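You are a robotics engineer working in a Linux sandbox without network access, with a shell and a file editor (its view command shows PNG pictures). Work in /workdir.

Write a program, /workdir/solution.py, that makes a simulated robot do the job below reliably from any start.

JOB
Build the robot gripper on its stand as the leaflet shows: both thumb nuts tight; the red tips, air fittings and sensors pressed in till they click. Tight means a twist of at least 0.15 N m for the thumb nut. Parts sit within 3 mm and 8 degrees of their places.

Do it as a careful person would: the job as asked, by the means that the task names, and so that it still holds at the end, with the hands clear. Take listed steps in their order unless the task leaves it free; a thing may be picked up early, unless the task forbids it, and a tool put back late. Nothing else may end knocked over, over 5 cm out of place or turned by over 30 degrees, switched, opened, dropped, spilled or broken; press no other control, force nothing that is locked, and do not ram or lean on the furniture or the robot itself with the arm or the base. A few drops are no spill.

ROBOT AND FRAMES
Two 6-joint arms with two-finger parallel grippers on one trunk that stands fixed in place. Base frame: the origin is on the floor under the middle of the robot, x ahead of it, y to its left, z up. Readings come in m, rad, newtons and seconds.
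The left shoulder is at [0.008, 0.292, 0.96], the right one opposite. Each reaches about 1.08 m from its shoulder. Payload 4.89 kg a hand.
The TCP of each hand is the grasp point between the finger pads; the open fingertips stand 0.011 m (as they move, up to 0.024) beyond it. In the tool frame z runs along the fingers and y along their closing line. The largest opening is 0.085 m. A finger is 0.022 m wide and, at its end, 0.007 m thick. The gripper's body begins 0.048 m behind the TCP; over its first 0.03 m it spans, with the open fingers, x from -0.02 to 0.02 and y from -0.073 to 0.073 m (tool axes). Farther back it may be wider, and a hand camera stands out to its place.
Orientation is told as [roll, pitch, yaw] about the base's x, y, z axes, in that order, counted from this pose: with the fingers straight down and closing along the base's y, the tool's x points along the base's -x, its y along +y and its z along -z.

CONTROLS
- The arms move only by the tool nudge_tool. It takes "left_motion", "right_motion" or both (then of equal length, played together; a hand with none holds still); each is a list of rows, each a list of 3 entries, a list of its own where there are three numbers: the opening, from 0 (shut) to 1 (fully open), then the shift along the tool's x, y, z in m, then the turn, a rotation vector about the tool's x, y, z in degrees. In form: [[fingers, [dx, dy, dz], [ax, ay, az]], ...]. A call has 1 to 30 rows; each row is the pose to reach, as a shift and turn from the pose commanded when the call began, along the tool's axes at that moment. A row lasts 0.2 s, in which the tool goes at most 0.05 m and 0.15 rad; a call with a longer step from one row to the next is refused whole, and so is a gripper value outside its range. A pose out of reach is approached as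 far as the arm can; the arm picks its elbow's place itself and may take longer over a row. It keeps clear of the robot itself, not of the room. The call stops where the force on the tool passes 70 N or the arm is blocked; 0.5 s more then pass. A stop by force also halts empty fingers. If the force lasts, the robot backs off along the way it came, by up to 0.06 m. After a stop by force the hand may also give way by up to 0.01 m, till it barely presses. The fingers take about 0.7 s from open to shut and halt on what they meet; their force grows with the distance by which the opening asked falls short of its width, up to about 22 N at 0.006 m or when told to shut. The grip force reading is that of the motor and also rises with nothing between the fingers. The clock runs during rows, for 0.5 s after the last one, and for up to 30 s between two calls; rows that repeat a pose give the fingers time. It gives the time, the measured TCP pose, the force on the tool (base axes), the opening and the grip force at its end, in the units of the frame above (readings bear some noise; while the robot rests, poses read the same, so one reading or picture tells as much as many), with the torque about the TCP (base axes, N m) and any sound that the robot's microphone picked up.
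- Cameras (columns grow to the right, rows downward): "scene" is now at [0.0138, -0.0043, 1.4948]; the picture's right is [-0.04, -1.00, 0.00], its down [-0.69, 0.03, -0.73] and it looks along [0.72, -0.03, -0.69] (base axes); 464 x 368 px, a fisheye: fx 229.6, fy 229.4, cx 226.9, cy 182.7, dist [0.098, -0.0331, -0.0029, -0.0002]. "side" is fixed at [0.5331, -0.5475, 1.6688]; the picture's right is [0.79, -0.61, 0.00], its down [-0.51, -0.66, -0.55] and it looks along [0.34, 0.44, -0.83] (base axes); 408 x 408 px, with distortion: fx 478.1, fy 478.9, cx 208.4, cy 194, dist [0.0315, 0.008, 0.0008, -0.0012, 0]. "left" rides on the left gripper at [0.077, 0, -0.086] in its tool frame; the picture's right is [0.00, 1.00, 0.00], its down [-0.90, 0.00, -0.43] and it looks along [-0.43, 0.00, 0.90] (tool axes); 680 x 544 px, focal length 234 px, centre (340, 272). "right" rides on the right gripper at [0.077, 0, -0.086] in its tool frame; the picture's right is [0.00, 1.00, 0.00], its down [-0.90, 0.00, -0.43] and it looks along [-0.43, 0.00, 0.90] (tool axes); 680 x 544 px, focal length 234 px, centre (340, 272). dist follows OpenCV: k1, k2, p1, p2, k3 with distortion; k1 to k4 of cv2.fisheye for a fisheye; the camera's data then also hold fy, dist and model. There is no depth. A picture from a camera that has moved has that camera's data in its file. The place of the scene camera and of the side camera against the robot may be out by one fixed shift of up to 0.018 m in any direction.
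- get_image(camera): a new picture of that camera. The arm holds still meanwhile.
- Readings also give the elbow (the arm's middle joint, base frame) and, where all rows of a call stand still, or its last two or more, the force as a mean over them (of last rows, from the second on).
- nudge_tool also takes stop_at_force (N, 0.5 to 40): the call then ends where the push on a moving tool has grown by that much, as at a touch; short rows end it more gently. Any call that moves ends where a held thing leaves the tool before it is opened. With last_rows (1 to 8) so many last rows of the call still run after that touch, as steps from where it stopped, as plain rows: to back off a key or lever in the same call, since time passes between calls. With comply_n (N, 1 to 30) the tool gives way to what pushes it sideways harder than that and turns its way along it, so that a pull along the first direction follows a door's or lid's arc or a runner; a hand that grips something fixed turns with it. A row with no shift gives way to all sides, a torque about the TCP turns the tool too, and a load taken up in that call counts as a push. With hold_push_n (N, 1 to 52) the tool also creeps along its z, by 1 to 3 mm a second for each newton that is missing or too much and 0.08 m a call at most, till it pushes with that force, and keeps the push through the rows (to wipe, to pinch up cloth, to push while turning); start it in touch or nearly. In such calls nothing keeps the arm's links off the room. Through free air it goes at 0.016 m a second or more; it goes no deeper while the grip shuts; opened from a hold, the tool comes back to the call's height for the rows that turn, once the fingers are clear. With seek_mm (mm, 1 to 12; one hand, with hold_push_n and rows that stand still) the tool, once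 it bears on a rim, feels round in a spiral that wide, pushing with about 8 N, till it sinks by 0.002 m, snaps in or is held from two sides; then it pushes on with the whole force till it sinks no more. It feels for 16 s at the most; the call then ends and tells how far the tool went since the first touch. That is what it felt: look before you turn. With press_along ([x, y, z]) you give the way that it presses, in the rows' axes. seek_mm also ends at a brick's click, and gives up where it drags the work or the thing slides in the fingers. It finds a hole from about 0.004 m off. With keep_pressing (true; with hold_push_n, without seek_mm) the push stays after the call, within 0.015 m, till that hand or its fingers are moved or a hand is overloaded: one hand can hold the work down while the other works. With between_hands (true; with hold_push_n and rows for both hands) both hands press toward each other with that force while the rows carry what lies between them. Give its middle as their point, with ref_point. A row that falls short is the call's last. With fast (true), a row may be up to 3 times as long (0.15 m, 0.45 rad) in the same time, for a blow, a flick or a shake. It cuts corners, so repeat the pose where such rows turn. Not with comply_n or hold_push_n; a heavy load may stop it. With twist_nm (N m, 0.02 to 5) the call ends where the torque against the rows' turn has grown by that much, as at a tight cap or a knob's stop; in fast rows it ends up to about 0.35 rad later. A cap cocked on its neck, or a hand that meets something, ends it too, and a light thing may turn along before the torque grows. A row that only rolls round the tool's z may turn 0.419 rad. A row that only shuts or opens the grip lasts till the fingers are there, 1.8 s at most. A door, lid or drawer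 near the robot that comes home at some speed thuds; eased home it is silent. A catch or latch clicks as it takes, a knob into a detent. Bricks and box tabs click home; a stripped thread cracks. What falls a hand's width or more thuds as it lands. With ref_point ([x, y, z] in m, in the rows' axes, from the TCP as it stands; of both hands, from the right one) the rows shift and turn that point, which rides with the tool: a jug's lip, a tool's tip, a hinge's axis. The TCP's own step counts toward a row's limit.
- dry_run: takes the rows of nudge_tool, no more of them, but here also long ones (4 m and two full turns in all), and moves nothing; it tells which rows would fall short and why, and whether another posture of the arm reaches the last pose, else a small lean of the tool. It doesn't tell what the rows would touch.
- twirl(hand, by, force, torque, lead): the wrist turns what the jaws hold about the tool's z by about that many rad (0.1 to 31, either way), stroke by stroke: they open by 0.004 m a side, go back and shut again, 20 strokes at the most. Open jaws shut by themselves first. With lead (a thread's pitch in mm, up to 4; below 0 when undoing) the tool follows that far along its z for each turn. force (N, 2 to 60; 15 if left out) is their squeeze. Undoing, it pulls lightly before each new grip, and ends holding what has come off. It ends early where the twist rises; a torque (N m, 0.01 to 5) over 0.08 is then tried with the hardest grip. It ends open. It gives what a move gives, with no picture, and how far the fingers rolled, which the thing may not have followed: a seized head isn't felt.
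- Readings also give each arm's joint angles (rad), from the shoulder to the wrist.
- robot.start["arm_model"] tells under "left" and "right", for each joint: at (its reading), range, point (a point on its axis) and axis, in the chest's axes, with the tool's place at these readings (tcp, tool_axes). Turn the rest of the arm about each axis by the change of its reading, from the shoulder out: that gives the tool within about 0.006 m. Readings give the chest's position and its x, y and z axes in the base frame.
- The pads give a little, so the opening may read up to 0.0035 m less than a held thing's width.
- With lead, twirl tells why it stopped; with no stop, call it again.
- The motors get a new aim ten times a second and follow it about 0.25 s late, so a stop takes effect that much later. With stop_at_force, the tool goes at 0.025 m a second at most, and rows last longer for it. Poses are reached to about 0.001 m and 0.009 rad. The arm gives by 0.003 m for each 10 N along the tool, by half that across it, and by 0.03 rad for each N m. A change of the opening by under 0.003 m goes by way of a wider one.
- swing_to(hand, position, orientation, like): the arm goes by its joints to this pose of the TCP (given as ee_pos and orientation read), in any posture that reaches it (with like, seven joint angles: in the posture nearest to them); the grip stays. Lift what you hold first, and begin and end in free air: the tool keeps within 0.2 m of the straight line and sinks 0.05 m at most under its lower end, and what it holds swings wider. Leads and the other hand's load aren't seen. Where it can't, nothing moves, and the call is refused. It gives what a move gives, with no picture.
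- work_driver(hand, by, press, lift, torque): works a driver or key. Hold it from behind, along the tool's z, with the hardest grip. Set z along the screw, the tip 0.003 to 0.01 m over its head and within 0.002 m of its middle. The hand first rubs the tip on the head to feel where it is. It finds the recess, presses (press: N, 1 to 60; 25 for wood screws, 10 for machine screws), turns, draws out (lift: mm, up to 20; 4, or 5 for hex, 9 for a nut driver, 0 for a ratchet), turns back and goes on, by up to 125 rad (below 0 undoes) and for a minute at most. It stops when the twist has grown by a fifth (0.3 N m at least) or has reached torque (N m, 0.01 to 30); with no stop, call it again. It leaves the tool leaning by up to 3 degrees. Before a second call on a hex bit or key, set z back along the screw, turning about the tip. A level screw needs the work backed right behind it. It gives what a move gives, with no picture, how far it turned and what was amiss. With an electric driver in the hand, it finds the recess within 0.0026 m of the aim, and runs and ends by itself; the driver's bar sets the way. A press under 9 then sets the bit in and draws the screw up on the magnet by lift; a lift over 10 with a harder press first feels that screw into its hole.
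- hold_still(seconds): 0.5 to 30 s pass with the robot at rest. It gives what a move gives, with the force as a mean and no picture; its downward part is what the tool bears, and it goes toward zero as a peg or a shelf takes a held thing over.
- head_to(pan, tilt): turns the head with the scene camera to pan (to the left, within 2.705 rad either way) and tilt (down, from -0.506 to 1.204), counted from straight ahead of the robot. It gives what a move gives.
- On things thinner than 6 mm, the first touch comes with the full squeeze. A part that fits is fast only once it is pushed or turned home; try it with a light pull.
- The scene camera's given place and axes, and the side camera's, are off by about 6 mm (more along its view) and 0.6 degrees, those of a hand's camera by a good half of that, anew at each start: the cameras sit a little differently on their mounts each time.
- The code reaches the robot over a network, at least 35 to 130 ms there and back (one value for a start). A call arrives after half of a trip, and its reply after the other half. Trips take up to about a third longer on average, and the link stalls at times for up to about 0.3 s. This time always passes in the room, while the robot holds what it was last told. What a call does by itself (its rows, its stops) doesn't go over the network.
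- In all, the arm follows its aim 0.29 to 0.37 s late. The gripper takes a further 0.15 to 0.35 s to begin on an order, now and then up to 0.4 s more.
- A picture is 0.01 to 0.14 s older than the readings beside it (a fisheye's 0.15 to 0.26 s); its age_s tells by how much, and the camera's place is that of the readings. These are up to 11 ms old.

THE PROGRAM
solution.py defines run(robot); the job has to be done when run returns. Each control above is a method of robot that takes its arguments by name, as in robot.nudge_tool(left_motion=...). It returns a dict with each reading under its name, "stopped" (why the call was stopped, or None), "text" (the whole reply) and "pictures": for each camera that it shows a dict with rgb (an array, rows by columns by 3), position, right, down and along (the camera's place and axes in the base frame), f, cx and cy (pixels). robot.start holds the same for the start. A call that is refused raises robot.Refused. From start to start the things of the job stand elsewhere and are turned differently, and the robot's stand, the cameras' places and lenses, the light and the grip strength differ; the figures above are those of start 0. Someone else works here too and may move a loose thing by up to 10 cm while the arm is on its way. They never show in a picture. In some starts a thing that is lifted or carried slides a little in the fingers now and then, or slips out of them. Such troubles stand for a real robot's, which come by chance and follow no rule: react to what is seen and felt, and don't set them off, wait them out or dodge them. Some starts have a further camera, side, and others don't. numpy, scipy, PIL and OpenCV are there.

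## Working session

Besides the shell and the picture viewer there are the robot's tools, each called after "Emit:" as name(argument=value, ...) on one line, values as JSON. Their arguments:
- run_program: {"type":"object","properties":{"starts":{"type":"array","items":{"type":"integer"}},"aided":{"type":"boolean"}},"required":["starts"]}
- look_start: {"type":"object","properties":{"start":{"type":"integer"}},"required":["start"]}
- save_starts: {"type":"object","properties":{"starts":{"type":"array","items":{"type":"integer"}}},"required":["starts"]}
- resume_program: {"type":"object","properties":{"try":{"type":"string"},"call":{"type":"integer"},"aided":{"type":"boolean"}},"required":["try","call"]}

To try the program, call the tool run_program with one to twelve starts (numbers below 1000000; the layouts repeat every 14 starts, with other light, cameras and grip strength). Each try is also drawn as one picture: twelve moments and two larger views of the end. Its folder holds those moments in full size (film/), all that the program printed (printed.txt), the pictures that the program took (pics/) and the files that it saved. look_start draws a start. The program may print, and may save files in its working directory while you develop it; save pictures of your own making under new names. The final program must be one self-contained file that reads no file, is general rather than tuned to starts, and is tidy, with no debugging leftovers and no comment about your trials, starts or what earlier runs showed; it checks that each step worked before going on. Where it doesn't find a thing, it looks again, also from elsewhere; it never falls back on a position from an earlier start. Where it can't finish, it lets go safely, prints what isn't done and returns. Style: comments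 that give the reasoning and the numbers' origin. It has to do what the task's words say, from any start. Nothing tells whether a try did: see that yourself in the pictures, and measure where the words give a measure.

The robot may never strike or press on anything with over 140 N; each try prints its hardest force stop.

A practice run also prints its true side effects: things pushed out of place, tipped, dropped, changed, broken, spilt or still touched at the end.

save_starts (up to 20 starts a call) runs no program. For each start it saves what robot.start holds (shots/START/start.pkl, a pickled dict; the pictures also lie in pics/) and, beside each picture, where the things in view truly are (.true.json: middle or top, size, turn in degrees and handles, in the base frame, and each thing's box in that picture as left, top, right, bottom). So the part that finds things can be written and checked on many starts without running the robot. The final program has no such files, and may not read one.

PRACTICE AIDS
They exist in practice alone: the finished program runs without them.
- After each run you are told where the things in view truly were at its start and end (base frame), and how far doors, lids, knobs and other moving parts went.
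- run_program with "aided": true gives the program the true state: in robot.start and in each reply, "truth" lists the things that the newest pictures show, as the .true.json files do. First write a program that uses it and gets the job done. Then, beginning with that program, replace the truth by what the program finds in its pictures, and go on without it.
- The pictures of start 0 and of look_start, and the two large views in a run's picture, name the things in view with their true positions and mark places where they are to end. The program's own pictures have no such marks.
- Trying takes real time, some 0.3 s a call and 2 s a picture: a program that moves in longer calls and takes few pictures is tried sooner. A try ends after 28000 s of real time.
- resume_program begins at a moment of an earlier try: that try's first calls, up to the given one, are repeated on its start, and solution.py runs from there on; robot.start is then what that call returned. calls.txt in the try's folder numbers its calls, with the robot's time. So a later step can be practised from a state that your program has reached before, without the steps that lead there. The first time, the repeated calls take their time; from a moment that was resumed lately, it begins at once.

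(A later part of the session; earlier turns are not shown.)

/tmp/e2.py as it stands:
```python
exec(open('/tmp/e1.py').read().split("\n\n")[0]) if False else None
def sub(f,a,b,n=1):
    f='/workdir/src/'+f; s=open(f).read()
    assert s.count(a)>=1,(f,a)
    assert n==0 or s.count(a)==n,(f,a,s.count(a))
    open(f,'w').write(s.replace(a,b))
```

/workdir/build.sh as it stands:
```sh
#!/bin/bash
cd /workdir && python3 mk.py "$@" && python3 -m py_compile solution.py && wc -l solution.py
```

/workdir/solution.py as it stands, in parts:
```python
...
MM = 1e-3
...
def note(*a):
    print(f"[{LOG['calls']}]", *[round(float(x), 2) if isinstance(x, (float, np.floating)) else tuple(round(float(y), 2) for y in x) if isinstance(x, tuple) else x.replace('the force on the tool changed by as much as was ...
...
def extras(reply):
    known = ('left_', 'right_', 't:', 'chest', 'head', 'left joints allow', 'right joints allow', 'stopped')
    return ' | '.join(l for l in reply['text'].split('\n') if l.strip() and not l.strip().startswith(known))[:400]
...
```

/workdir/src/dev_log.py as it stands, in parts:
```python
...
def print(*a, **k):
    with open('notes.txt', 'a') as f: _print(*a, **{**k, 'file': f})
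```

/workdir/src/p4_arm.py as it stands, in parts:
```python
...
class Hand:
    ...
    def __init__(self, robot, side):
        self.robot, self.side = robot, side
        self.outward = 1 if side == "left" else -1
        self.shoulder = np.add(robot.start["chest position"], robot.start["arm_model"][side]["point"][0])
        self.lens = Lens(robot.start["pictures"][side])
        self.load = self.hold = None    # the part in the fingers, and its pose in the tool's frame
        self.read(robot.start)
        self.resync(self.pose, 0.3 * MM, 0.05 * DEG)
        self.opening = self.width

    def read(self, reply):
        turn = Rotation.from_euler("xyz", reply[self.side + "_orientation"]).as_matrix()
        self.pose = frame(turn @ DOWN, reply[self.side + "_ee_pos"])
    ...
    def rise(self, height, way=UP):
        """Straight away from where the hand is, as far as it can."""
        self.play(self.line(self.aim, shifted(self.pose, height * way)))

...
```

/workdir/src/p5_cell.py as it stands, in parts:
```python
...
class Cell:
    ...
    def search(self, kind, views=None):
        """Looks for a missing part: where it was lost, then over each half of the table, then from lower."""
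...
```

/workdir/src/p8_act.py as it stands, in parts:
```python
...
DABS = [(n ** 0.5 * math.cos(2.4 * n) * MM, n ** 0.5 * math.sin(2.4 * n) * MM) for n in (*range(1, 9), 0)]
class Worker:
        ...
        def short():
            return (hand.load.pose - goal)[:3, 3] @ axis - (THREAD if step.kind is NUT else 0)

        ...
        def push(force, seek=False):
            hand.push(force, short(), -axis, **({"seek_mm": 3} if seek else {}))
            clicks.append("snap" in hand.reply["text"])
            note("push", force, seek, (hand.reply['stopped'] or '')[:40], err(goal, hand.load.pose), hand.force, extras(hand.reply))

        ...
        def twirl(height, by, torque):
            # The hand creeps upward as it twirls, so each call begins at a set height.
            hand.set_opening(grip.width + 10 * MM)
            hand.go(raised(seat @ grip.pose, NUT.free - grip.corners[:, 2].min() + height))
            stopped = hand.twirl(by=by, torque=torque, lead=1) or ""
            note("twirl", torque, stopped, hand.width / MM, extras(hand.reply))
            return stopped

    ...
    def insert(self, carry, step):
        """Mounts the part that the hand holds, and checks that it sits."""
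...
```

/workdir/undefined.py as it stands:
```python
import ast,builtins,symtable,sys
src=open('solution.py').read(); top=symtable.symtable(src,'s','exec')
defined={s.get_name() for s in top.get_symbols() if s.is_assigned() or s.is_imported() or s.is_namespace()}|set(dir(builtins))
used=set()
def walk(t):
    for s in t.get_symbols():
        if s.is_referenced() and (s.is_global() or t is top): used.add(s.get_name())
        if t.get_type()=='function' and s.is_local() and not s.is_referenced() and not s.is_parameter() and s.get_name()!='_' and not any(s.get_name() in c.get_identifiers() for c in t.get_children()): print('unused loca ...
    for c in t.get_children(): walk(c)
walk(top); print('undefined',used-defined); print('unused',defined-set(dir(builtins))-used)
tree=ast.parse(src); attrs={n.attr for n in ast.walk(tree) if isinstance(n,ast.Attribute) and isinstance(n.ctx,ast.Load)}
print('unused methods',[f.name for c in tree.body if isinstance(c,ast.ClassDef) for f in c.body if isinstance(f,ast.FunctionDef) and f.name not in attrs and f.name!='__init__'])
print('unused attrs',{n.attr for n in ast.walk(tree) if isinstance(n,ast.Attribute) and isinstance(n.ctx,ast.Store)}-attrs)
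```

Emit:
run_program(starts=[62,54,45,44], aided=true)

```text
start 62: the program ran to its end; ended at 533 s after 310 calls; force stops 0; side effects: none; picture: runs/027_start62/film.png
truly, at the start (base frame, m): adapter plate middle [0.728, 0.326, 0.747], turned -44.0 degrees; gripper housing middle [0.921, 0.264, 0.758], turned -98.0 degrees; pinion middle [0.718, -0.096, 0.75], turned -93.0 degrees; cover plate middle [0.736, 0.152, 0.756], turned -97.0 degrees; short dowel middle [0.821, 0.106, 0.754], turned 120.0 degrees; toothed rack middle [0.833, 0.241, 0.757], turned -59.0 degrees; spacer collar middle [0.731, 0.039, 0.744], turned 14.0 degrees; gripper finger middle [0.854, -0.111, 0.77], turned -55.0 degrees; short dowel middle [0.869, -0.3, 0.754], turned 145.0 degrees; toothed rack middle [1.071, 0.324, 0.757], turned 49.0 degrees; spacer collar middle [0.778, -0.148, 0.744], turned -96.0 degrees; gripper finger middle [0.781, -0.192, 0.77], turned 132.0 degrees; thumb nut middle [0.783, 0.057, 0.749], turned 158.0 degrees; finger tip middle [0.864, -0.172, 0.751], turned -119.0 degrees; air fitting middle [0.735, -0.027, 0.759], turned -105.0 degrees; jaw sensor middle [0.751, -0.292, 0.764], turned 153.0 degrees
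truly, at the end (base frame, m): adapter plate middle [0.855, 0.011, 0.777], turned -90.0 degrees; gripper housing middle [0.855, 0.009, 0.802], turned 90.0 degrees; pinion middle [0.855, 0.009, 0.812], turned -79.0 degrees; cover plate middle [0.855, 0.009, 0.818], turned -90.0 degrees; short dowel middle [0.821, 0.106, 0.754], turned 120.0 degrees; toothed rack middle [0.87, 0.009, 0.819], turned -90.0 degrees; spacer collar middle [0.731, 0.039, 0.744], turned 14.0 degrees; gripper finger middle [0.862, -0.01, 0.853], turned -90.0 degrees; short dowel middle [0.869, -0.3, 0.754], turned 145.0 degrees; toothed rack middle [0.839, 0.009, 0.819], turned 90.0 degrees; spacer collar middle [0.778, -0.148, 0.744], turned -96.0 degrees; gripper finger middle [0.847, 0.028, 0.853], turned 90.0 degrees; thumb nut middle [0.783, 0.057, 0.749], turned 158.0 degrees; finger tip middle [0.852, -0.01, 0.877], turned -90.0 degrees; air fitting middle [0.735, -0.027, 0.759], turned -105.0 degrees; jaw sensor middle [0.751, -0.292, 0.764], turned 153.0 degrees
UNDONE [] calls 310

start 54: the program ran to its end; ended at 483 s after 263 calls; force stops 0; side effects: none; picture: runs/027_start54/film.png
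truly, at the start (base frame, m): adapter plate middle [0.847, 0.206, 0.747], turned -96.0 degrees; gripper housing middle [0.785, 0.32, 0.758], turned -1.0 degrees; pinion middle [0.94, 0.433, 0.75], turned 109.0 degrees; cover plate middle [0.696, 0.117, 0.756], turned -105.0 degrees; short dowel middle [0.871, -0.173, 0.754], turned -60.0 degrees; toothed rack middle [0.743, 0.417, 0.757], turned 11.0 degrees; spacer collar middle [1.023, -0.295, 0.744], turned -44.0 degrees; gripper finger middle [0.828, -0.166, 0.77], turned -18.0 degrees; short dowel middle [0.858, -0.038, 0.754], turned 72.0 degrees; toothed rack middle [0.872, 0.43, 0.757], turned -137.0 degrees; spacer collar middle [0.792, 0.005, 0.744], turned 44.0 degrees; gripper finger middle [0.942, 0.109, 0.77], turned -157.0 degrees; thumb nut middle [0.678, -0.195, 0.749], turned 110.0 degrees; finger tip middle [0.635, -0.146, 0.751], turned -62.0 degrees; air fitting middle [0.67, -0.074, 0.759], turned -151.0 degrees; jaw sensor middle [0.641, -0.255, 0.764], turned 133.0 degrees
truly, at the end (base frame, m): adapter plate middle [0.855, 0.06, 0.777], turned -90.0 degrees; gripper housing middle [0.855, 0.06, 0.802], turned -90.0 degrees; pinion middle [0.855, 0.06, 0.812], turned 79.0 degrees; cover plate middle [0.856, 0.06, 0.818], turned 90.0 degrees; short dowel middle [0.871, -0.173, 0.754], turned -60.0 degrees; toothed rack middle [0.84, 0.06, 0.819], turned 90.0 degrees; spacer collar middle [1.023, -0.295, 0.744], turned -44.0 degrees; gripper finger middle [0.848, 0.079, 0.853], turned 90.0 degrees; short dowel middle [0.858, -0.038, 0.754], turned 72.0 degrees; toothed rack middle [0.871, 0.061, 0.819], turned -90.0 degrees; spacer collar middle [0.792, 0.005, 0.744], turned 44.0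 degrees; gripper finger middle [0.863, 0.042, 0.853], turned -91.0 degrees; thumb nut middle [0.678, -0.195, 0.749], turned 110.0 degrees; finger tip middle [0.858, 0.079, 0.877], turned -90.0 degrees; air fitting middle [0.67, -0.074, 0.759], turned -151.0 degrees; jaw sensor middle [0.641, -0.255, 0.764], turned 133.0 degrees
UNDONE [] calls 263

start 45: the program ran to its end; ended at 540 s after 307 calls; force stops 0; side effects: none; picture: runs/027_start45/film.png
truly, at the start (base frame, m): adapter plate middle [1.04, 0.487, 0.747], turned 63.0 degrees; gripper housing middle [0.903, 0.392, 0.758], turned -103.0 degrees; pinion middle [0.917, 0.524, 0.75], turned 79.0 degrees; cover plate middle [0.763, 0.327, 0.756], turned -61.0 degrees; short dowel middle [0.671, 0.017, 0.754], turned 103.0 degrees; toothed rack middle [0.677, 0.362, 0.757], turned 98.0 degrees; spacer collar middle [1.064, -0.103, 0.744], turned 9.0 degrees; gripper finger middle [0.684, 0.133, 0.77], turned -154.0 degrees; short dowel middle [0.94, 0.068, 0.754], turned -34.0 degrees; toothed rack middle [0.828, 0.534, 0.757], turned 7.0 degrees; spacer collar middle [0.73, -0.163, 0.744], turned -157.0 degrees; gripper finger middle [0.746, 0.184, 0.77], turned -127.0 degrees; thumb nut middle [0.748, 0.064, 0.749], turned 55.0 degrees; finger tip middle [0.797, -0.155, 0.751], turned 168.0 degrees; air fitting middle [0.859, -0.145, 0.759], turned 140.0 degrees; jaw sensor middle [0.881, -0.021, 0.764], turned -59.0 degrees
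truly, at the end (base frame, m): adapter plate middle [0.855, 0.16, 0.777], turned 90.0 degrees; gripper housing middle [0.855, 0.16, 0.802], turned 90.0 degrees; pinion middle [0.855, 0.16, 0.812], turned 51.0 degrees; cover plate middle [0.856, 0.161, 0.818], turned -90.0 degrees; short dowel middle [0.671, 0.017, 0.754], turned 103.0 degrees; toothed rack middle [0.871, 0.16, 0.819], turned -90.0 degrees; spacer collar middle [1.064, -0.103, 0.744], turned 9.0 degrees; gripper finger middle [0.848, 0.179, 0.853], turned 90.0 degrees; short dowel middle [0.94, 0.068, 0.754], turned -34.0 degrees; toothed rack middle [0.84, 0.16, 0.819], turned 90.0 degrees; spacer collar middle [0.73, -0.163, 0.744], turned -157.0 degrees; gripper finger middle [0.863, 0.141, 0.853], turned -90.0 degrees; thumb nut middle [0.748, 0.064, 0.749], turned 55.0 degrees; finger tip middle [0.858, 0.179, 0.877], turned 90.0 degrees; air fitting middle [0.859, -0.145, 0.759], turned 140.0 degrees; jaw sensor middle [0.881, -0.021, 0.764], turned -59.0 degrees
UNDONE [] calls 307

start 44: the program ran to its end; ended at 635 s after 362 calls; force stops 0; side effects: none; picture: runs/027_start44/film.png
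truly, at the start (base frame, m): adapter plate middle [0.809, 0.224, 0.747], turned -91.0 degrees; gripper housing middle [0.924, 0.26, 0.758], turned -88.0 degrees; pinion middle [0.972, 0.432, 0.75], turned 171.0 degrees; cover plate middle [0.735, 0.19, 0.756], turned -90.0 degrees; short dowel middle [0.714, -0.289, 0.754], turned 82.0 degrees; toothed rack middle [0.641, 0.264, 0.757], turned -14.0 degrees; spacer collar middle [0.657, 0.186, 0.744], turned 65.0 degrees; gripper finger middle [0.779, 0.004, 0.77], turned -122.0 degrees; short dowel middle [0.846, -0.161, 0.754], turned 124.0 degrees; toothed rack middle [1.036, 0.362, 0.757], turned -45.0 degrees; spacer collar middle [0.709, -0.197, 0.744], turned -85.0 degrees; gripper finger middle [0.835, -0.094, 0.77], turned 98.0 degrees; thumb nut middle [0.689, -0.1, 0.749], turned 3.0 degrees; finger tip middle [0.776, -0.15, 0.751], turned -101.0 degrees; air fitting middle [0.954, -0.125, 0.759], turned -178.0 degrees; jaw sensor middle [0.924, 0.042, 0.764], turned 111.0 degrees
truly, at the end (base frame, m): adapter plate middle [0.856, 0.06, 0.777], turned -90.0 degrees; gripper housing middle [0.856, 0.06, 0.802], turned -90.0 degrees; pinion middle [0.856, 0.06, 0.812], turned 170.0 degrees; cover plate middle [0.856, 0.06, 0.818], turned -90.0 degrees; short dowel middle [0.714, -0.289, 0.754], turned 82.0 degrees; toothed rack middle [0.871, 0.059, 0.819], turned -90.0 degrees; spacer collar middle [0.657, 0.186, 0.744], turned 65.0 degrees; gripper finger middle [0.863, 0.04, 0.853], turned -90.0 degrees; short dowel middle [0.846, -0.161, 0.754], turned 124.0 degrees; toothed rack middle [0.84, 0.059, 0.819], turned 90.0 degrees; spacer collar middle [0.709, -0.197, 0.744], turned -85.0 degrees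; gripper finger middle [0.848, 0.079, 0.853], turned 90.0 degrees; thumb nut middle [0.689, -0.1, 0.749], turned 3.0 degrees; finger tip middle [0.853, 0.04, 0.877], turned -90.0 degrees; air fitting middle [0.954, -0.125, 0.759], turned -178.0 degrees; jaw sensor middle [0.924, 0.042, 0.764], turned 111.0 degrees
UNDONE [] calls 362
```

```bash
cd /workdir; cat > t70.py <<'E'
import re,sys,glob,numpy as np
def nums(s): return [float(x) for x in re.findall(r'-?\d+\.?\d*(?:e-?\d+)?',s)]
for f in sorted(glob.glob(f'runs/{sys.argv[1]}_start*/notes.txt')):
    print(f)
    for blk in re.split(r'\n\[\d+\] == ',open(f).read())[1:]:
        if not re.match(r'(red tip|finger) \w+ True',blk): continue
        out=[blk.split('\n')[0][:14]]
        for l in blk.split('\n'):
            if 'BIAS' in l: out.append('B'+l.split('BIAS')[1])
            elif ' base ' in l: out.append('base '+l.split()[2]+' '+str(nums(l.split('] [')[-1].replace('np.float64',''))))
            elif ' push ' in l:
                m=re.search(r'push (\d+) (\w+) .*?(\[[^a-z]*?\])',l); v=nums(m[3]); out.append(f"{m[1]}{'s' if m[2]=='True' else ''}({v[0]:.1f},{v[1]:.1f},{v[2]:.0f})"+('*' if 'snap' in l else ''))
            elif 'TROUBLE' in l or 'recentre' in l or ' press ' in l: out.append(l[5:45])
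        print('  ',' '.join(out))
E
python3 t70.py 027
```

```text
runs/027_start44/notes.txt
   finger left Tr base 0.66 [0.66] B -0.11 2.15 8(0.9,-0.3,13) 8(1.6,0.3,13) 8(-0.9,-0.5,13) 8(1.6,-0.8,0)  recentre 2.31 -0.09 [ 0.1 -0.4 -0.8]
   finger left Tr base 0.73 [0.73] B -2.73 -0.54 8(0.3,-0.0,13) 8(-0.6,-0.7,13) 8(1.9,0.7,13) 8(-0.9,1.0,13) 8(0.4,-2.2,13) 8(2.3,1.6,13) 8(-2.3,-0.5,13) 8(2.3,-1.0,13) 8(-0.5,2.3,13) 8(0.5,-0.0,13) 10s(3.4,0.2,0)
   red tip left T base 0.81 [0.81] B 2.82 -1.51 8(0.4,0.3,14) 8(0.1,-0.8,14) 8(1.4,-0.3,14) 8(-1.2,0.4,14) 8(0.7,-2.2,14) 8(1.1,1.7,14) 8(-2.8,0.1,-1)*  recentre -1.4 -0.85 [-0.1 -1.2  0. ]
   red tip left T base 0.74 [0.74] B -0.98 -1.52 8(1.2,-0.3,15) 8(1.2,0.1,15) 8(0.1,-0.2,15) 8(2.7,-1.1,15) 8(0.4,1.9,-1)*
runs/027_start45/notes.txt
   finger left Tr base 0.69 [0.69] B 1.79 -1.74 8(-0.5,-0.4,0)  recentre -1.35 -0.01 [-1.6 -2.7  2.6]
   finger left Tr base 0.74 [0.74] B 2.04 -2.43 8(0.1,0.3,14) 8(-0.2,-0.3,14) 8(1.0,0.4,14) 8(-1.6,1.8,0)  recentre -1.1 -0.2 [ 0.1  0.1 -1. ]
   red tip left T base 0.77 [0.77] B 1.37 2.32 8(-0.4,-0.3,-1)*  recentre 1.21 -0.49 [-1.3  1.3  4.5]
   red tip left T base 0.8 [0.8] B -2.57 -1.6 8(0.8,-0.4,15) 8(2.3,0.6,15) 8(-0.2,-0.7,16) 8(3.2,0.3,15) 8(0.3,2.2,15) 8(-0.0,-2.5,16) 8(2.3,0.8,-0)*
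runs/027_start54/notes.txt
   finger left Tr base 0.74 [0.74] B -0.78 1.38 8(1.0,-0.2,0)  recentre 1.09 0.19 [-0.1  1.2 -0.2]
   finger right T base 0.79 [0.79] B 1.34 0.98 8(0.3,0.3,13) 8(-0.7,0.2,0)  recentre 1.34 0.44 [-0.9  1.   0.4]
   red tip left T base 0.81 [0.81] B 1.22 2.1 8(-0.4,-0.8,14) 8(-0.1,0.7,14) 8(-1.8,-0.4,14) 8(0.9,-1.3,14) 8(-0.7,1.8,14) 8(-0.5,-1.7,-2)*
   red tip left T base 0.76 [0.76] B -0.92 -1.66 8(1.0,0.3,15) 8(0.9,0.5,-1)*
runs/027_start62/notes.txt
   finger right T base 0.69 [0.69] B 0.56 -2.85 8(0.7,-0.1,13) 8(1.5,1.0,13) 8(-1.1,0.1,13) 8(1.2,-0.8,13) 8(-0.0,2.7,-0)
   finger right T base 0.76 [0.76] B 1.35 -1.4 8(-0.6,0.1,13) 8(-0.6,-0.2,13) 8(1.1,0.2,13) 8(-0.9,1.9,0)
   red tip right  base 0.71 [0.71] B -1.67 -1.03 8(0.8,0.3,-1)*  recentre -1.38 -0.98 [ 0.9 -0.5 -0.1]
   red tip right  base 0.73 [0.73] B -0.33 -1.5 8(0.5,-0.0,15) 8(0.8,-0.7,14) 8(2.1,-0.3,14) 8(-0.5,0.1,6) 20(0.0,0.9,-1)*
```

```bash
cd /workdir; nproc; uptime; stat -c '%y %n' runs/027_start*/{solution.py,notes.txt}; grep -h "####" runs/027_start54/notes.txt; grep -n "torque" src/p[0-9]*.py | grep -v note
```

```text
2
 12:42:22 up 40 min,  0 users,  load average: 0.02, 0.02, 0.06
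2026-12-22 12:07:10.473912798 +0000 runs/027_start44/solution.py
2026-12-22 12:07:09.821582107 +0000 runs/027_start45/solution.py
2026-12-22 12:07:10.582070981 +0000 runs/027_start54/solution.py
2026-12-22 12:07:10.183688255 +0000 runs/027_start62/solution.py
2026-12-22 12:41:26.259376883 +0000 runs/027_start44/notes.txt
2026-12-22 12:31:25.850050574 +0000 runs/027_start45/notes.txt
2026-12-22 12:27:34.230042108 +0000 runs/027_start54/notes.txt
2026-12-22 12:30:33.610048664 +0000 runs/027_start62/notes.txt
[53] #### step 0 t 90.2 cpu 26.37
[70] #### step 1 t 143.9 cpu 26.94
[87] #### step 2 t 174.6 cpu 27.89
[104] #### step 3 t 205.3 cpu 29.12
[123] #### step 4 t 235.8 cpu 30.95
[141] #### step 5 t 264.7 cpu 31.95
[158] #### step 6 t 294.1 cpu 32.99
[176] #### step 7 t 327.3 cpu 36.2
[203] #### step 8 t 376.5 cpu 40.18
[241] #### step 9 t 444.1 cpu 42.33
src/p4_arm.py:68:        self.force, self.torque = (np.array(reply[f"{self.side}_wrist_{name}"]) for name in ("force", "torque"))
src/p8_act.py:155:        def twirl(height, by, torque):
src/p8_act.py:159:            stopped = hand.twirl(by=by, torque=torque, lead=1) or ""
```

```bash
cd /workdir; python3 - <<'E'
exec(open('/tmp/e2.py').read())
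sub('p4_arm.py','''        self.force, self.torque = (np.array(reply[f"{self.side}_wrist_{name}"]) for name in ("force", "torque"))
''','''        self.force = np.array(reply[f"{self.side}_wrist_force"])
''')
E
grep -n "\.torque" src/p*.py; ./build.sh; python3 undefined.py | grep -v "unused local"; sed -n 1,42p solution.py; grep -n -i "trial\|earlier run\|start [0-9]\|debug\|truth\|pickle\|open(\|TODO\|print(" solution.py; awk 'length>120' solution.py | wc -l; sed -n '/^# -* handling parts/,/def pick/p' solution.py; sed -n '/    def enter/,/    def find_in_place/p' solution.py
```

```text
2178 solution.py
undefined set()
unused {'run'}
unused methods []
unused attrs set()
"""Builds the robot gripper on its stand, step by step as the leaflet shows.

1. Both hand cameras find the stand and are calibrated on it. The fixed cameras aren't used: their
   places are known only to some 6 mm, and a dowel covers but a few of their pixels.
2. Pictures from over the table show where each part lies. Parts are told by their colours, and
   placed by fitting their edges.
3. For each step, a hand and a grip are chosen that suit both where the part lies and where it goes.
   If there is none, the part is first set down somewhere better.
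4. The part is lowered into its place by feel and pushed till it is home or clicks; a nut is spun
   down and twisted tight. A picture, and in doubt a press on its top, then tell whether it sits.
5. A part that has slipped or was moved is looked for anew, in whatever way it has come to lie.
"""
import collections
import contextlib
import functools
import itertools
import math

import cv2
import numpy as np
from numpy.linalg import inv, norm
from scipy.spatial import ConvexHull
from scipy.spatial.transform import Rotation

MM = 1e-3
DEG = math.pi / 180
UP = np.array([0.0, 0.0, 1.0])
DOWN = np.diag([-1.0, 1.0, -1.0])   # the tool's axes at orientation [0, 0, 0]


class Trouble(Exception):
    """A step went wrong; the message says how."""


class NoWay(Trouble):
    """No clear way to a pose is known; nothing has moved."""


class Hopeless(Exception):
    """A step went wrong in a way that trying again won't mend."""


1757:    def into_the_open(self):
2077:                    print("Trying again:", trouble)
2096:            yield Planner(cell, thing, awkward=True).into_the_open()
2101:                yield Planner(cell, other, awkward=True).into_the_open()
2103:            carry = Planner(cell, thing, askew=True).into_the_open()
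2115:            print("Trying again:", trouble)
2175:        print("Stopped:", trouble)
2178:    print("Not mounted: " + ", ".join(undone) if undone else "The gripper is built.")
0
# ---------------------------------------------------------------- handling parts

LIFT = 28 * MM          # a part is carried at least this high: over the flat things, wherever they are
APPROACH = 12 * MM      # a part is brought in this far over its first touch
THREAD = 6.1 * MM       # a nut drops onto its stud till this far from tight; the pitch is 1 mm
SEATED = 0.07           # N m: under 0.08, twirl keeps to its light grip
TIGHT = 0.21            # N m to aim for: the pads of a weak grip slide at little more
ENOUGH = 0.17           # N m that a nut has to bear: the job's 0.15, and the noise of a reading
ROUNDING = 1.2 * MM     # a part's top lies about so far over its drawn edges
# How far a mounted part may sit from its place: shifts (mm) and turns (degrees) in its own axes.
# A rack can slide in the housing, and a finger leans on its rack.
PLAY = {RACK: ((2, 0.3, 0.3), (0.3, 0.3, 0.3)), FINGER: ((1.2, 0.7, 0.7), (3, 2, 1.5)), TIP: ((1, 1, 1), (2, 2, 2))}
NO_PLAY = (0.5, 0.5, 0.5), (0.5, 0.5, 0.5)
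# Rack and finger would follow a load that feels round in a spiral. So it dabs for the hole there, at
# offsets that lie like a sunflower's seeds, about 1.8 mm apart; the bevels catch it from 1.1 mm off.
DABS = [(n ** 0.5 * math.cos(2.4 * n) * MM, n ** 0.5 * math.sin(2.4 * n) * MM) for n in (*range(1, 9), 0)]


class Worker:
    """Does the steps, checks each, and makes good what goes wrong."""

    def __init__(self, cell, steps):
        self.cell, self.steps = cell, steps
        self.last_look = None       # the newest picture of the gripper being built

    def cover(self, hand, thing):
        """What can hide a part from a hand's camera."""
        return np.concatenate([self.cell.solids(but=thing)[2:], hand.finger_solids()]
                              + ([hand.load.solids()] if hand.load and hand.load is not thing else []))

    def hover(self, hand, stance):
        """A pose over a stance, and an opening, with which the camera sees past the fingers."""
        solids, (_, tool, opening, way) = self.cell.solids(hand), stance
        for wide, height in itertools.product((FULL, opening + 0.025, opening), (HOVER, HOVER + 0.025, HOVER + 0.05)):
            T, wide = shifted(tool, height * way), min(wide, FULL)
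            if hand.slack(T) > SLACK / 2 and hand.clearance(T, solids, swept_balls(opening, wide)) > 8 * MM:
                return T, wide
        return shifted(tool, HOVER * way), opening

    def pick(self, carry):
    def enter(self, hand, step, goal):
        """Lowers the load into its place, feels for the hole if it meets the rim, and pushes it home.
        Returns how far it has stopped short, and whether it clicked."""
        axis, clicks = goal[:3, 2], []

        def short():
            return (hand.load.pose - goal)[:3, 3] @ axis - (THREAD if step.kind is NUT else 0)

        def lower(x, y):
            over, inside = (goal @ flat(x, y, step.rise + dz) @ inv(hand.hold) for dz in (3 * MM, -4 * MM))
            if hand.ease(over, 3 * MM, 5):
                return True
            hand.home_in(over)
            return hand.ease(inside, MM, 5)

        def push(force, seek=False):
            hand.push(force, short(), -axis, **({"seek_mm": 3} if seek else {}))
            clicks.append("snap" in hand.reply["text"])

        touched = short() > step.rise / 2 and lower(0, 0)       # it may have slid down in the fingers
        push(8, touched and not step.onto)
        for dab in DABS if step.onto else []:
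            if short() < step.rise - 3 * MM:
                break
            hand.rise(3 * MM)
            lower(*dab)
            push(8)
        for force in (10, 20, 30) if step.clicks else (10,):
            if any(clicks) if step.clicks else short() < 1.5 * MM:
                break
            if force > 10 or not step.clicks or short() > step.rise / 2:
                push(force, force == 10)
            if short() > step.rise - 3 * MM:
                break
        return short(), any(clicks)

    def tighten(self, hand, seat, grip):
        """Spins a nut down till it seats, twists it tight, and tries the twist with a fresh grip."""
        def twirl(height, by, torque):
            # The hand creeps upward as it twirls, so each call begins at a set height.
            hand.set_opening(grip.width + 10 * MM)
            hand.go(raised(seat @ grip.pose, NUT.free - grip.corners[:, 2].min() + height))
            stopped = hand.twirl(by=by, torque=torque, lead=1) or ""
            return stopped

        hand.load, seated = None, False
        for _ in range(8):
            stopped = twirl(2.5 * MM, 31, SEATED)       # one call takes the nut down by about 3 mm
            if "shut on nothing" in stopped:
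                break
            if stopped:
                seated = True
                twirl(0, 4, TIGHT)
                if "rose" in twirl(0, 4, ENOUGH):
                    return self.let_go(hand, grip.width + 10 * MM)
        self.let_go(hand, grip.width + 10 * MM)
        if seated:
            raise Hopeless("the thumb nut is screwed down, but the fingers can't twist it tight")
        raise Trouble("the thumb nut didn't take on its thread")

    def press(self, hand, thing, grip, high, force):
        """Presses on a part's top with the fingertips, from up to high over its place. Returns how
        far over its place it then stands; that is below 0 if nothing was there."""
        opening = grip.width - 6 * MM if thing.kind in (HOUSING, COVER, COLLAR) else 0.0     # astride a pin or stud
        tool, balls = thing.pose @ grip.pose, gripper_balls(opening)
        tool = next(raised(tool, h + ROUNDING) for h in np.arange(0.06, -0.03, -0.25 * MM)
                    if gap(balls_at(raised(tool, h), balls), thing.solids()) < 0)
        hand.go(raised(tool, max(high + 15 * MM, hand.aim[2, 3] - tool[2, 3])))
        hand.set_opening(opening)
        hand.ease(raised(tool, high + 4 * MM), 3 * MM, 5)
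        if hand.ease(raised(tool, -5 * MM), MM, 5):
            hand.push(force, high, -UP)
        over = hand.pose[2, 3] - tool[2, 3]
        hand.rise(0.04)
        return over

    def find_base(self, hand, base, view):
        """The pose now of the rack or finger that the load goes onto. Where a mishap has outdated
        the last picture of it, the rack may have slid to either end of its play."""
        views, slides = ([view, self.last_look], (0,)) if self.last_look else ([view], (0, -2, 2, -4, 4))
        tries = [Thing(base.kind, shifted(base.pose, slide * MM * self.cell.stand[:3, 0])) for slide in slides]
        found = [guess for guess in tries if guess.refit(views, self.cover(hand, base), *PLAY[base.kind])]
        best = max(found, key=lambda guess: guess.match, default=tries[0])
        return best.pose

    def insert(self, carry, step):
        """Mounts the part that the hand holds, and checks that it sits."""
        hand, thing, cell = carry.hand, carry.thing, self.cell
        cell.travel(hand, raised(carry.end, step.rise + APPROACH) @ inv(hand.hold))
        for _ in range(3):
            view, goal = self.check_hold(hand), carry.end
            if step.onto:
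                goal = self.find_base(hand, step.onto.thing, view) @ inv(step.onto.thing.pose) @ goal
            short, clicked = self.enter(hand, step, goal)
            if short < step.rise - 3 * MM - (THREAD if step.kind is NUT else 0):
                break
            self.last_look = None
            hand.go(raised(goal, step.rise + APPROACH) @ inv(hand.hold))
        else:
            raise Trouble(f"the {thing.kind.name} would not go into its place")
        if step.onto:       # feeling for the hole can drag the rack by 3.4 mm; it is slid back to the middle
            along, middle = cell.stand[:3, 0], (cell.stand @ step.ideal)[:3, 3]
            back = (middle - thing.pose[:3, 3]) @ along
            if abs(back) > MM:
                hand.play([hand.pose] + [shifted(hand.pose, back * along)] * 2)
            goal = shifted(goal, (middle - goal[:3, 3]) @ along * along)
        if step.kind is not NUT:
            self.let_go(hand, carry.place.opening)
        self.finish(carry, step, goal, short, clicked if step.clicks else short < 1.5 * MM)

    def finish(self, carry, step, goal, short, felt_home):
        """Sees to it that a part which has entered its place sits there. Unless both the feel and a
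        picture say so, the fingertips press it home and measure its height."""
        hand, thing = carry.hand, carry.thing
        thing.pose = goal
        if step.kind is NUT:
            self.tighten(hand, goal, carry.grip)
            felt_home = False
        above, hand.opening = self.hover(hand, carry.place._replace(tool=goal @ carry.grip.pose))
        hand.follow(hand.line(hand.aim, above) + [above] * 2)
        self.last_look = hand.view()
        seen = Thing(thing.kind, goal)
        there = seen.refit([self.last_look], self.cover(hand, thing), *PLAY.get(thing.kind, NO_PLAY))
        force = 35 if step.clicks else 12
        over = 0 if felt_home and there else self.press(hand, thing, carry.grip, max(0, short), force)
        if abs(over) > (4 if felt_home and step.clicks else 2.5) * MM:
            raise Trouble(f"the {thing.kind.name} doesn't sit in its place")
        thing.pose = seen.pose if thing.kind in PLAY else goal
        thing.mounted, step.thing = True, thing

    def find_in_place(self, carry, step, views):
```

```bash
cd /workdir; python3 - <<'E'
exec(open('/tmp/e2.py').read())
sub('p8_act.py','''        for dab in DABS if step.onto else []:
            if short() < step.rise - 3 * MM:
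                break
            hand.rise(3 * MM)
            lower(*dab)
            push(8)
        for force in (10, 20, 30) if step.clicks else (10,):
            if any(clicks) if step.clicks else short() < 1.5 * MM:
                break
            if force > 10 or not step.clicks or short() > step.rise / 2:
                push(force, force == 10)
            if short() > step.rise - 3 * MM:
                break
''','''        for dab in DABS:
            if step.onto and on_rim():
                hand.rise(3 * MM)
                lower(*dab)
                push(8)
        if short() > (step.rise / 2 if step.clicks else 1.5 * MM) and not any(clicks):
            push(10, seek=True)
        for force in (20, 30):
            if step.clicks and not (on_rim() or any(clicks)):
                push(force)
''')
sub('p8_act.py','''        def lower(x, y):
''','''        def on_rim():
            return short() > step.rise - 3 * MM

        def lower(x, y):
''')
sub('p8_act.py','push(8, touched and not step.onto)','push(8, seek=touched and not step.onto)')
sub('p8_act.py','''            stopped = hand.twirl(by=by, torque=torque, lead=1) or ""
            note("twirl", torque, stopped, hand.width / MM, extras(hand.reply))
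            return stopped
''','''            return hand.twirl(by=by, torque=torque, lead=1) or ""
''')
sub('p4_arm.py','''        self.opening = self.width
        return self.reply["stopped"]
''','''        self.opening = self.width
        note("twirl", options['torque'], self.reply["stopped"], self.width / MM, extras(self.reply))
        return self.reply["stopped"]
''')
s=open('src/p8_act.py').read()
i=s.index('        best = max(found'); j=s.index('    def insert(')
s=s[:i]+'''        note("base", [t.dbg for t in tries])
        return max(found, key=lambda guess: guess.match, default=base).pose

'''+s[j:]
open('src/p8_act.py','w').write(s)
E
./build.sh; python3 undefined.py | grep -v "unused local"; sed -n '/    def enter/,/    def tighten/p' solution.py; for s in 50 53 55 56 57 58 59 60 61 62; do echo -n "$s: snaps $(grep -c snap runs/026_start$s/notes.txt) nutchecks $(grep -c 'twirl 0.17 the twist at the wrist rose' runs/026_start$s/notes.txt)/$(grep -c 'twirl 0.17' runs/026_start$s/notes.txt) tight $(grep -c 'twirl 0.21 the twist at the wrist rose' runs/026_start$s/notes.txt); "; done; cp solution.py old/solution_final1.py; rm -rf old/src_ctx9b; cp -r src old/src_ctx9b
```

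```text
2176 solution.py
undefined set()
unused {'run'}
unused methods []
unused attrs set()
    def enter(self, hand, step, goal):
        """Lowers the load into its place, feels for the hole if it meets the rim, and pushes it home.
        Returns how far it has stopped short, and whether it clicked."""
        axis, clicks = goal[:3, 2], []

        def short():
            return (hand.load.pose - goal)[:3, 3] @ axis - (THREAD if step.kind is NUT else 0)

        def on_rim():
            return short() > step.rise - 3 * MM

        def lower(x, y):
            over, inside = (goal @ flat(x, y, step.rise + dz) @ inv(hand.hold) for dz in (3 * MM, -4 * MM))
            if hand.ease(over, 3 * MM, 5):
                return True
            hand.home_in(over)
            return hand.ease(inside, MM, 5)

        def push(force, seek=False):
            hand.push(force, short(), -axis, **({"seek_mm": 3} if seek else {}))
            clicks.append("snap" in hand.reply["text"])

        touched = short() > step.rise / 2 and lower(0, 0)       # it may have slid down in the fingers
        push(8, seek=touched and not step.onto)
        for dab in DABS:
            if step.onto and on_rim():
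                hand.rise(3 * MM)
                lower(*dab)
                push(8)
        if short() > (step.rise / 2 if step.clicks else 1.5 * MM) and not any(clicks):
            push(10, seek=True)
        for force in (20, 30):
            if step.clicks and not (on_rim() or any(clicks)):
                push(force)
        return short(), any(clicks)

    def tighten(self, hand, seat, grip):
50: snaps 6 nutchecks 2/2 tight 2; 53: snaps 6 nutchecks 2/2 tight 2; 55: snaps 6 nutchecks 2/2 tight 2; 56: snaps 6 nutchecks 2/2 tight 2; 57: snaps 6 nutchecks 2/2 tight 2; 58: snaps 6 nutchecks 2/2 tight 2; 59: snaps 6 nutchecks 2/2 tight 2; 60: snaps 6 nutchecks 2/2 tight 2; 61: snaps 6 nutchecks 2/2 tight 2; 62: snaps 6 nutchecks 2/2 tight 2; 
```

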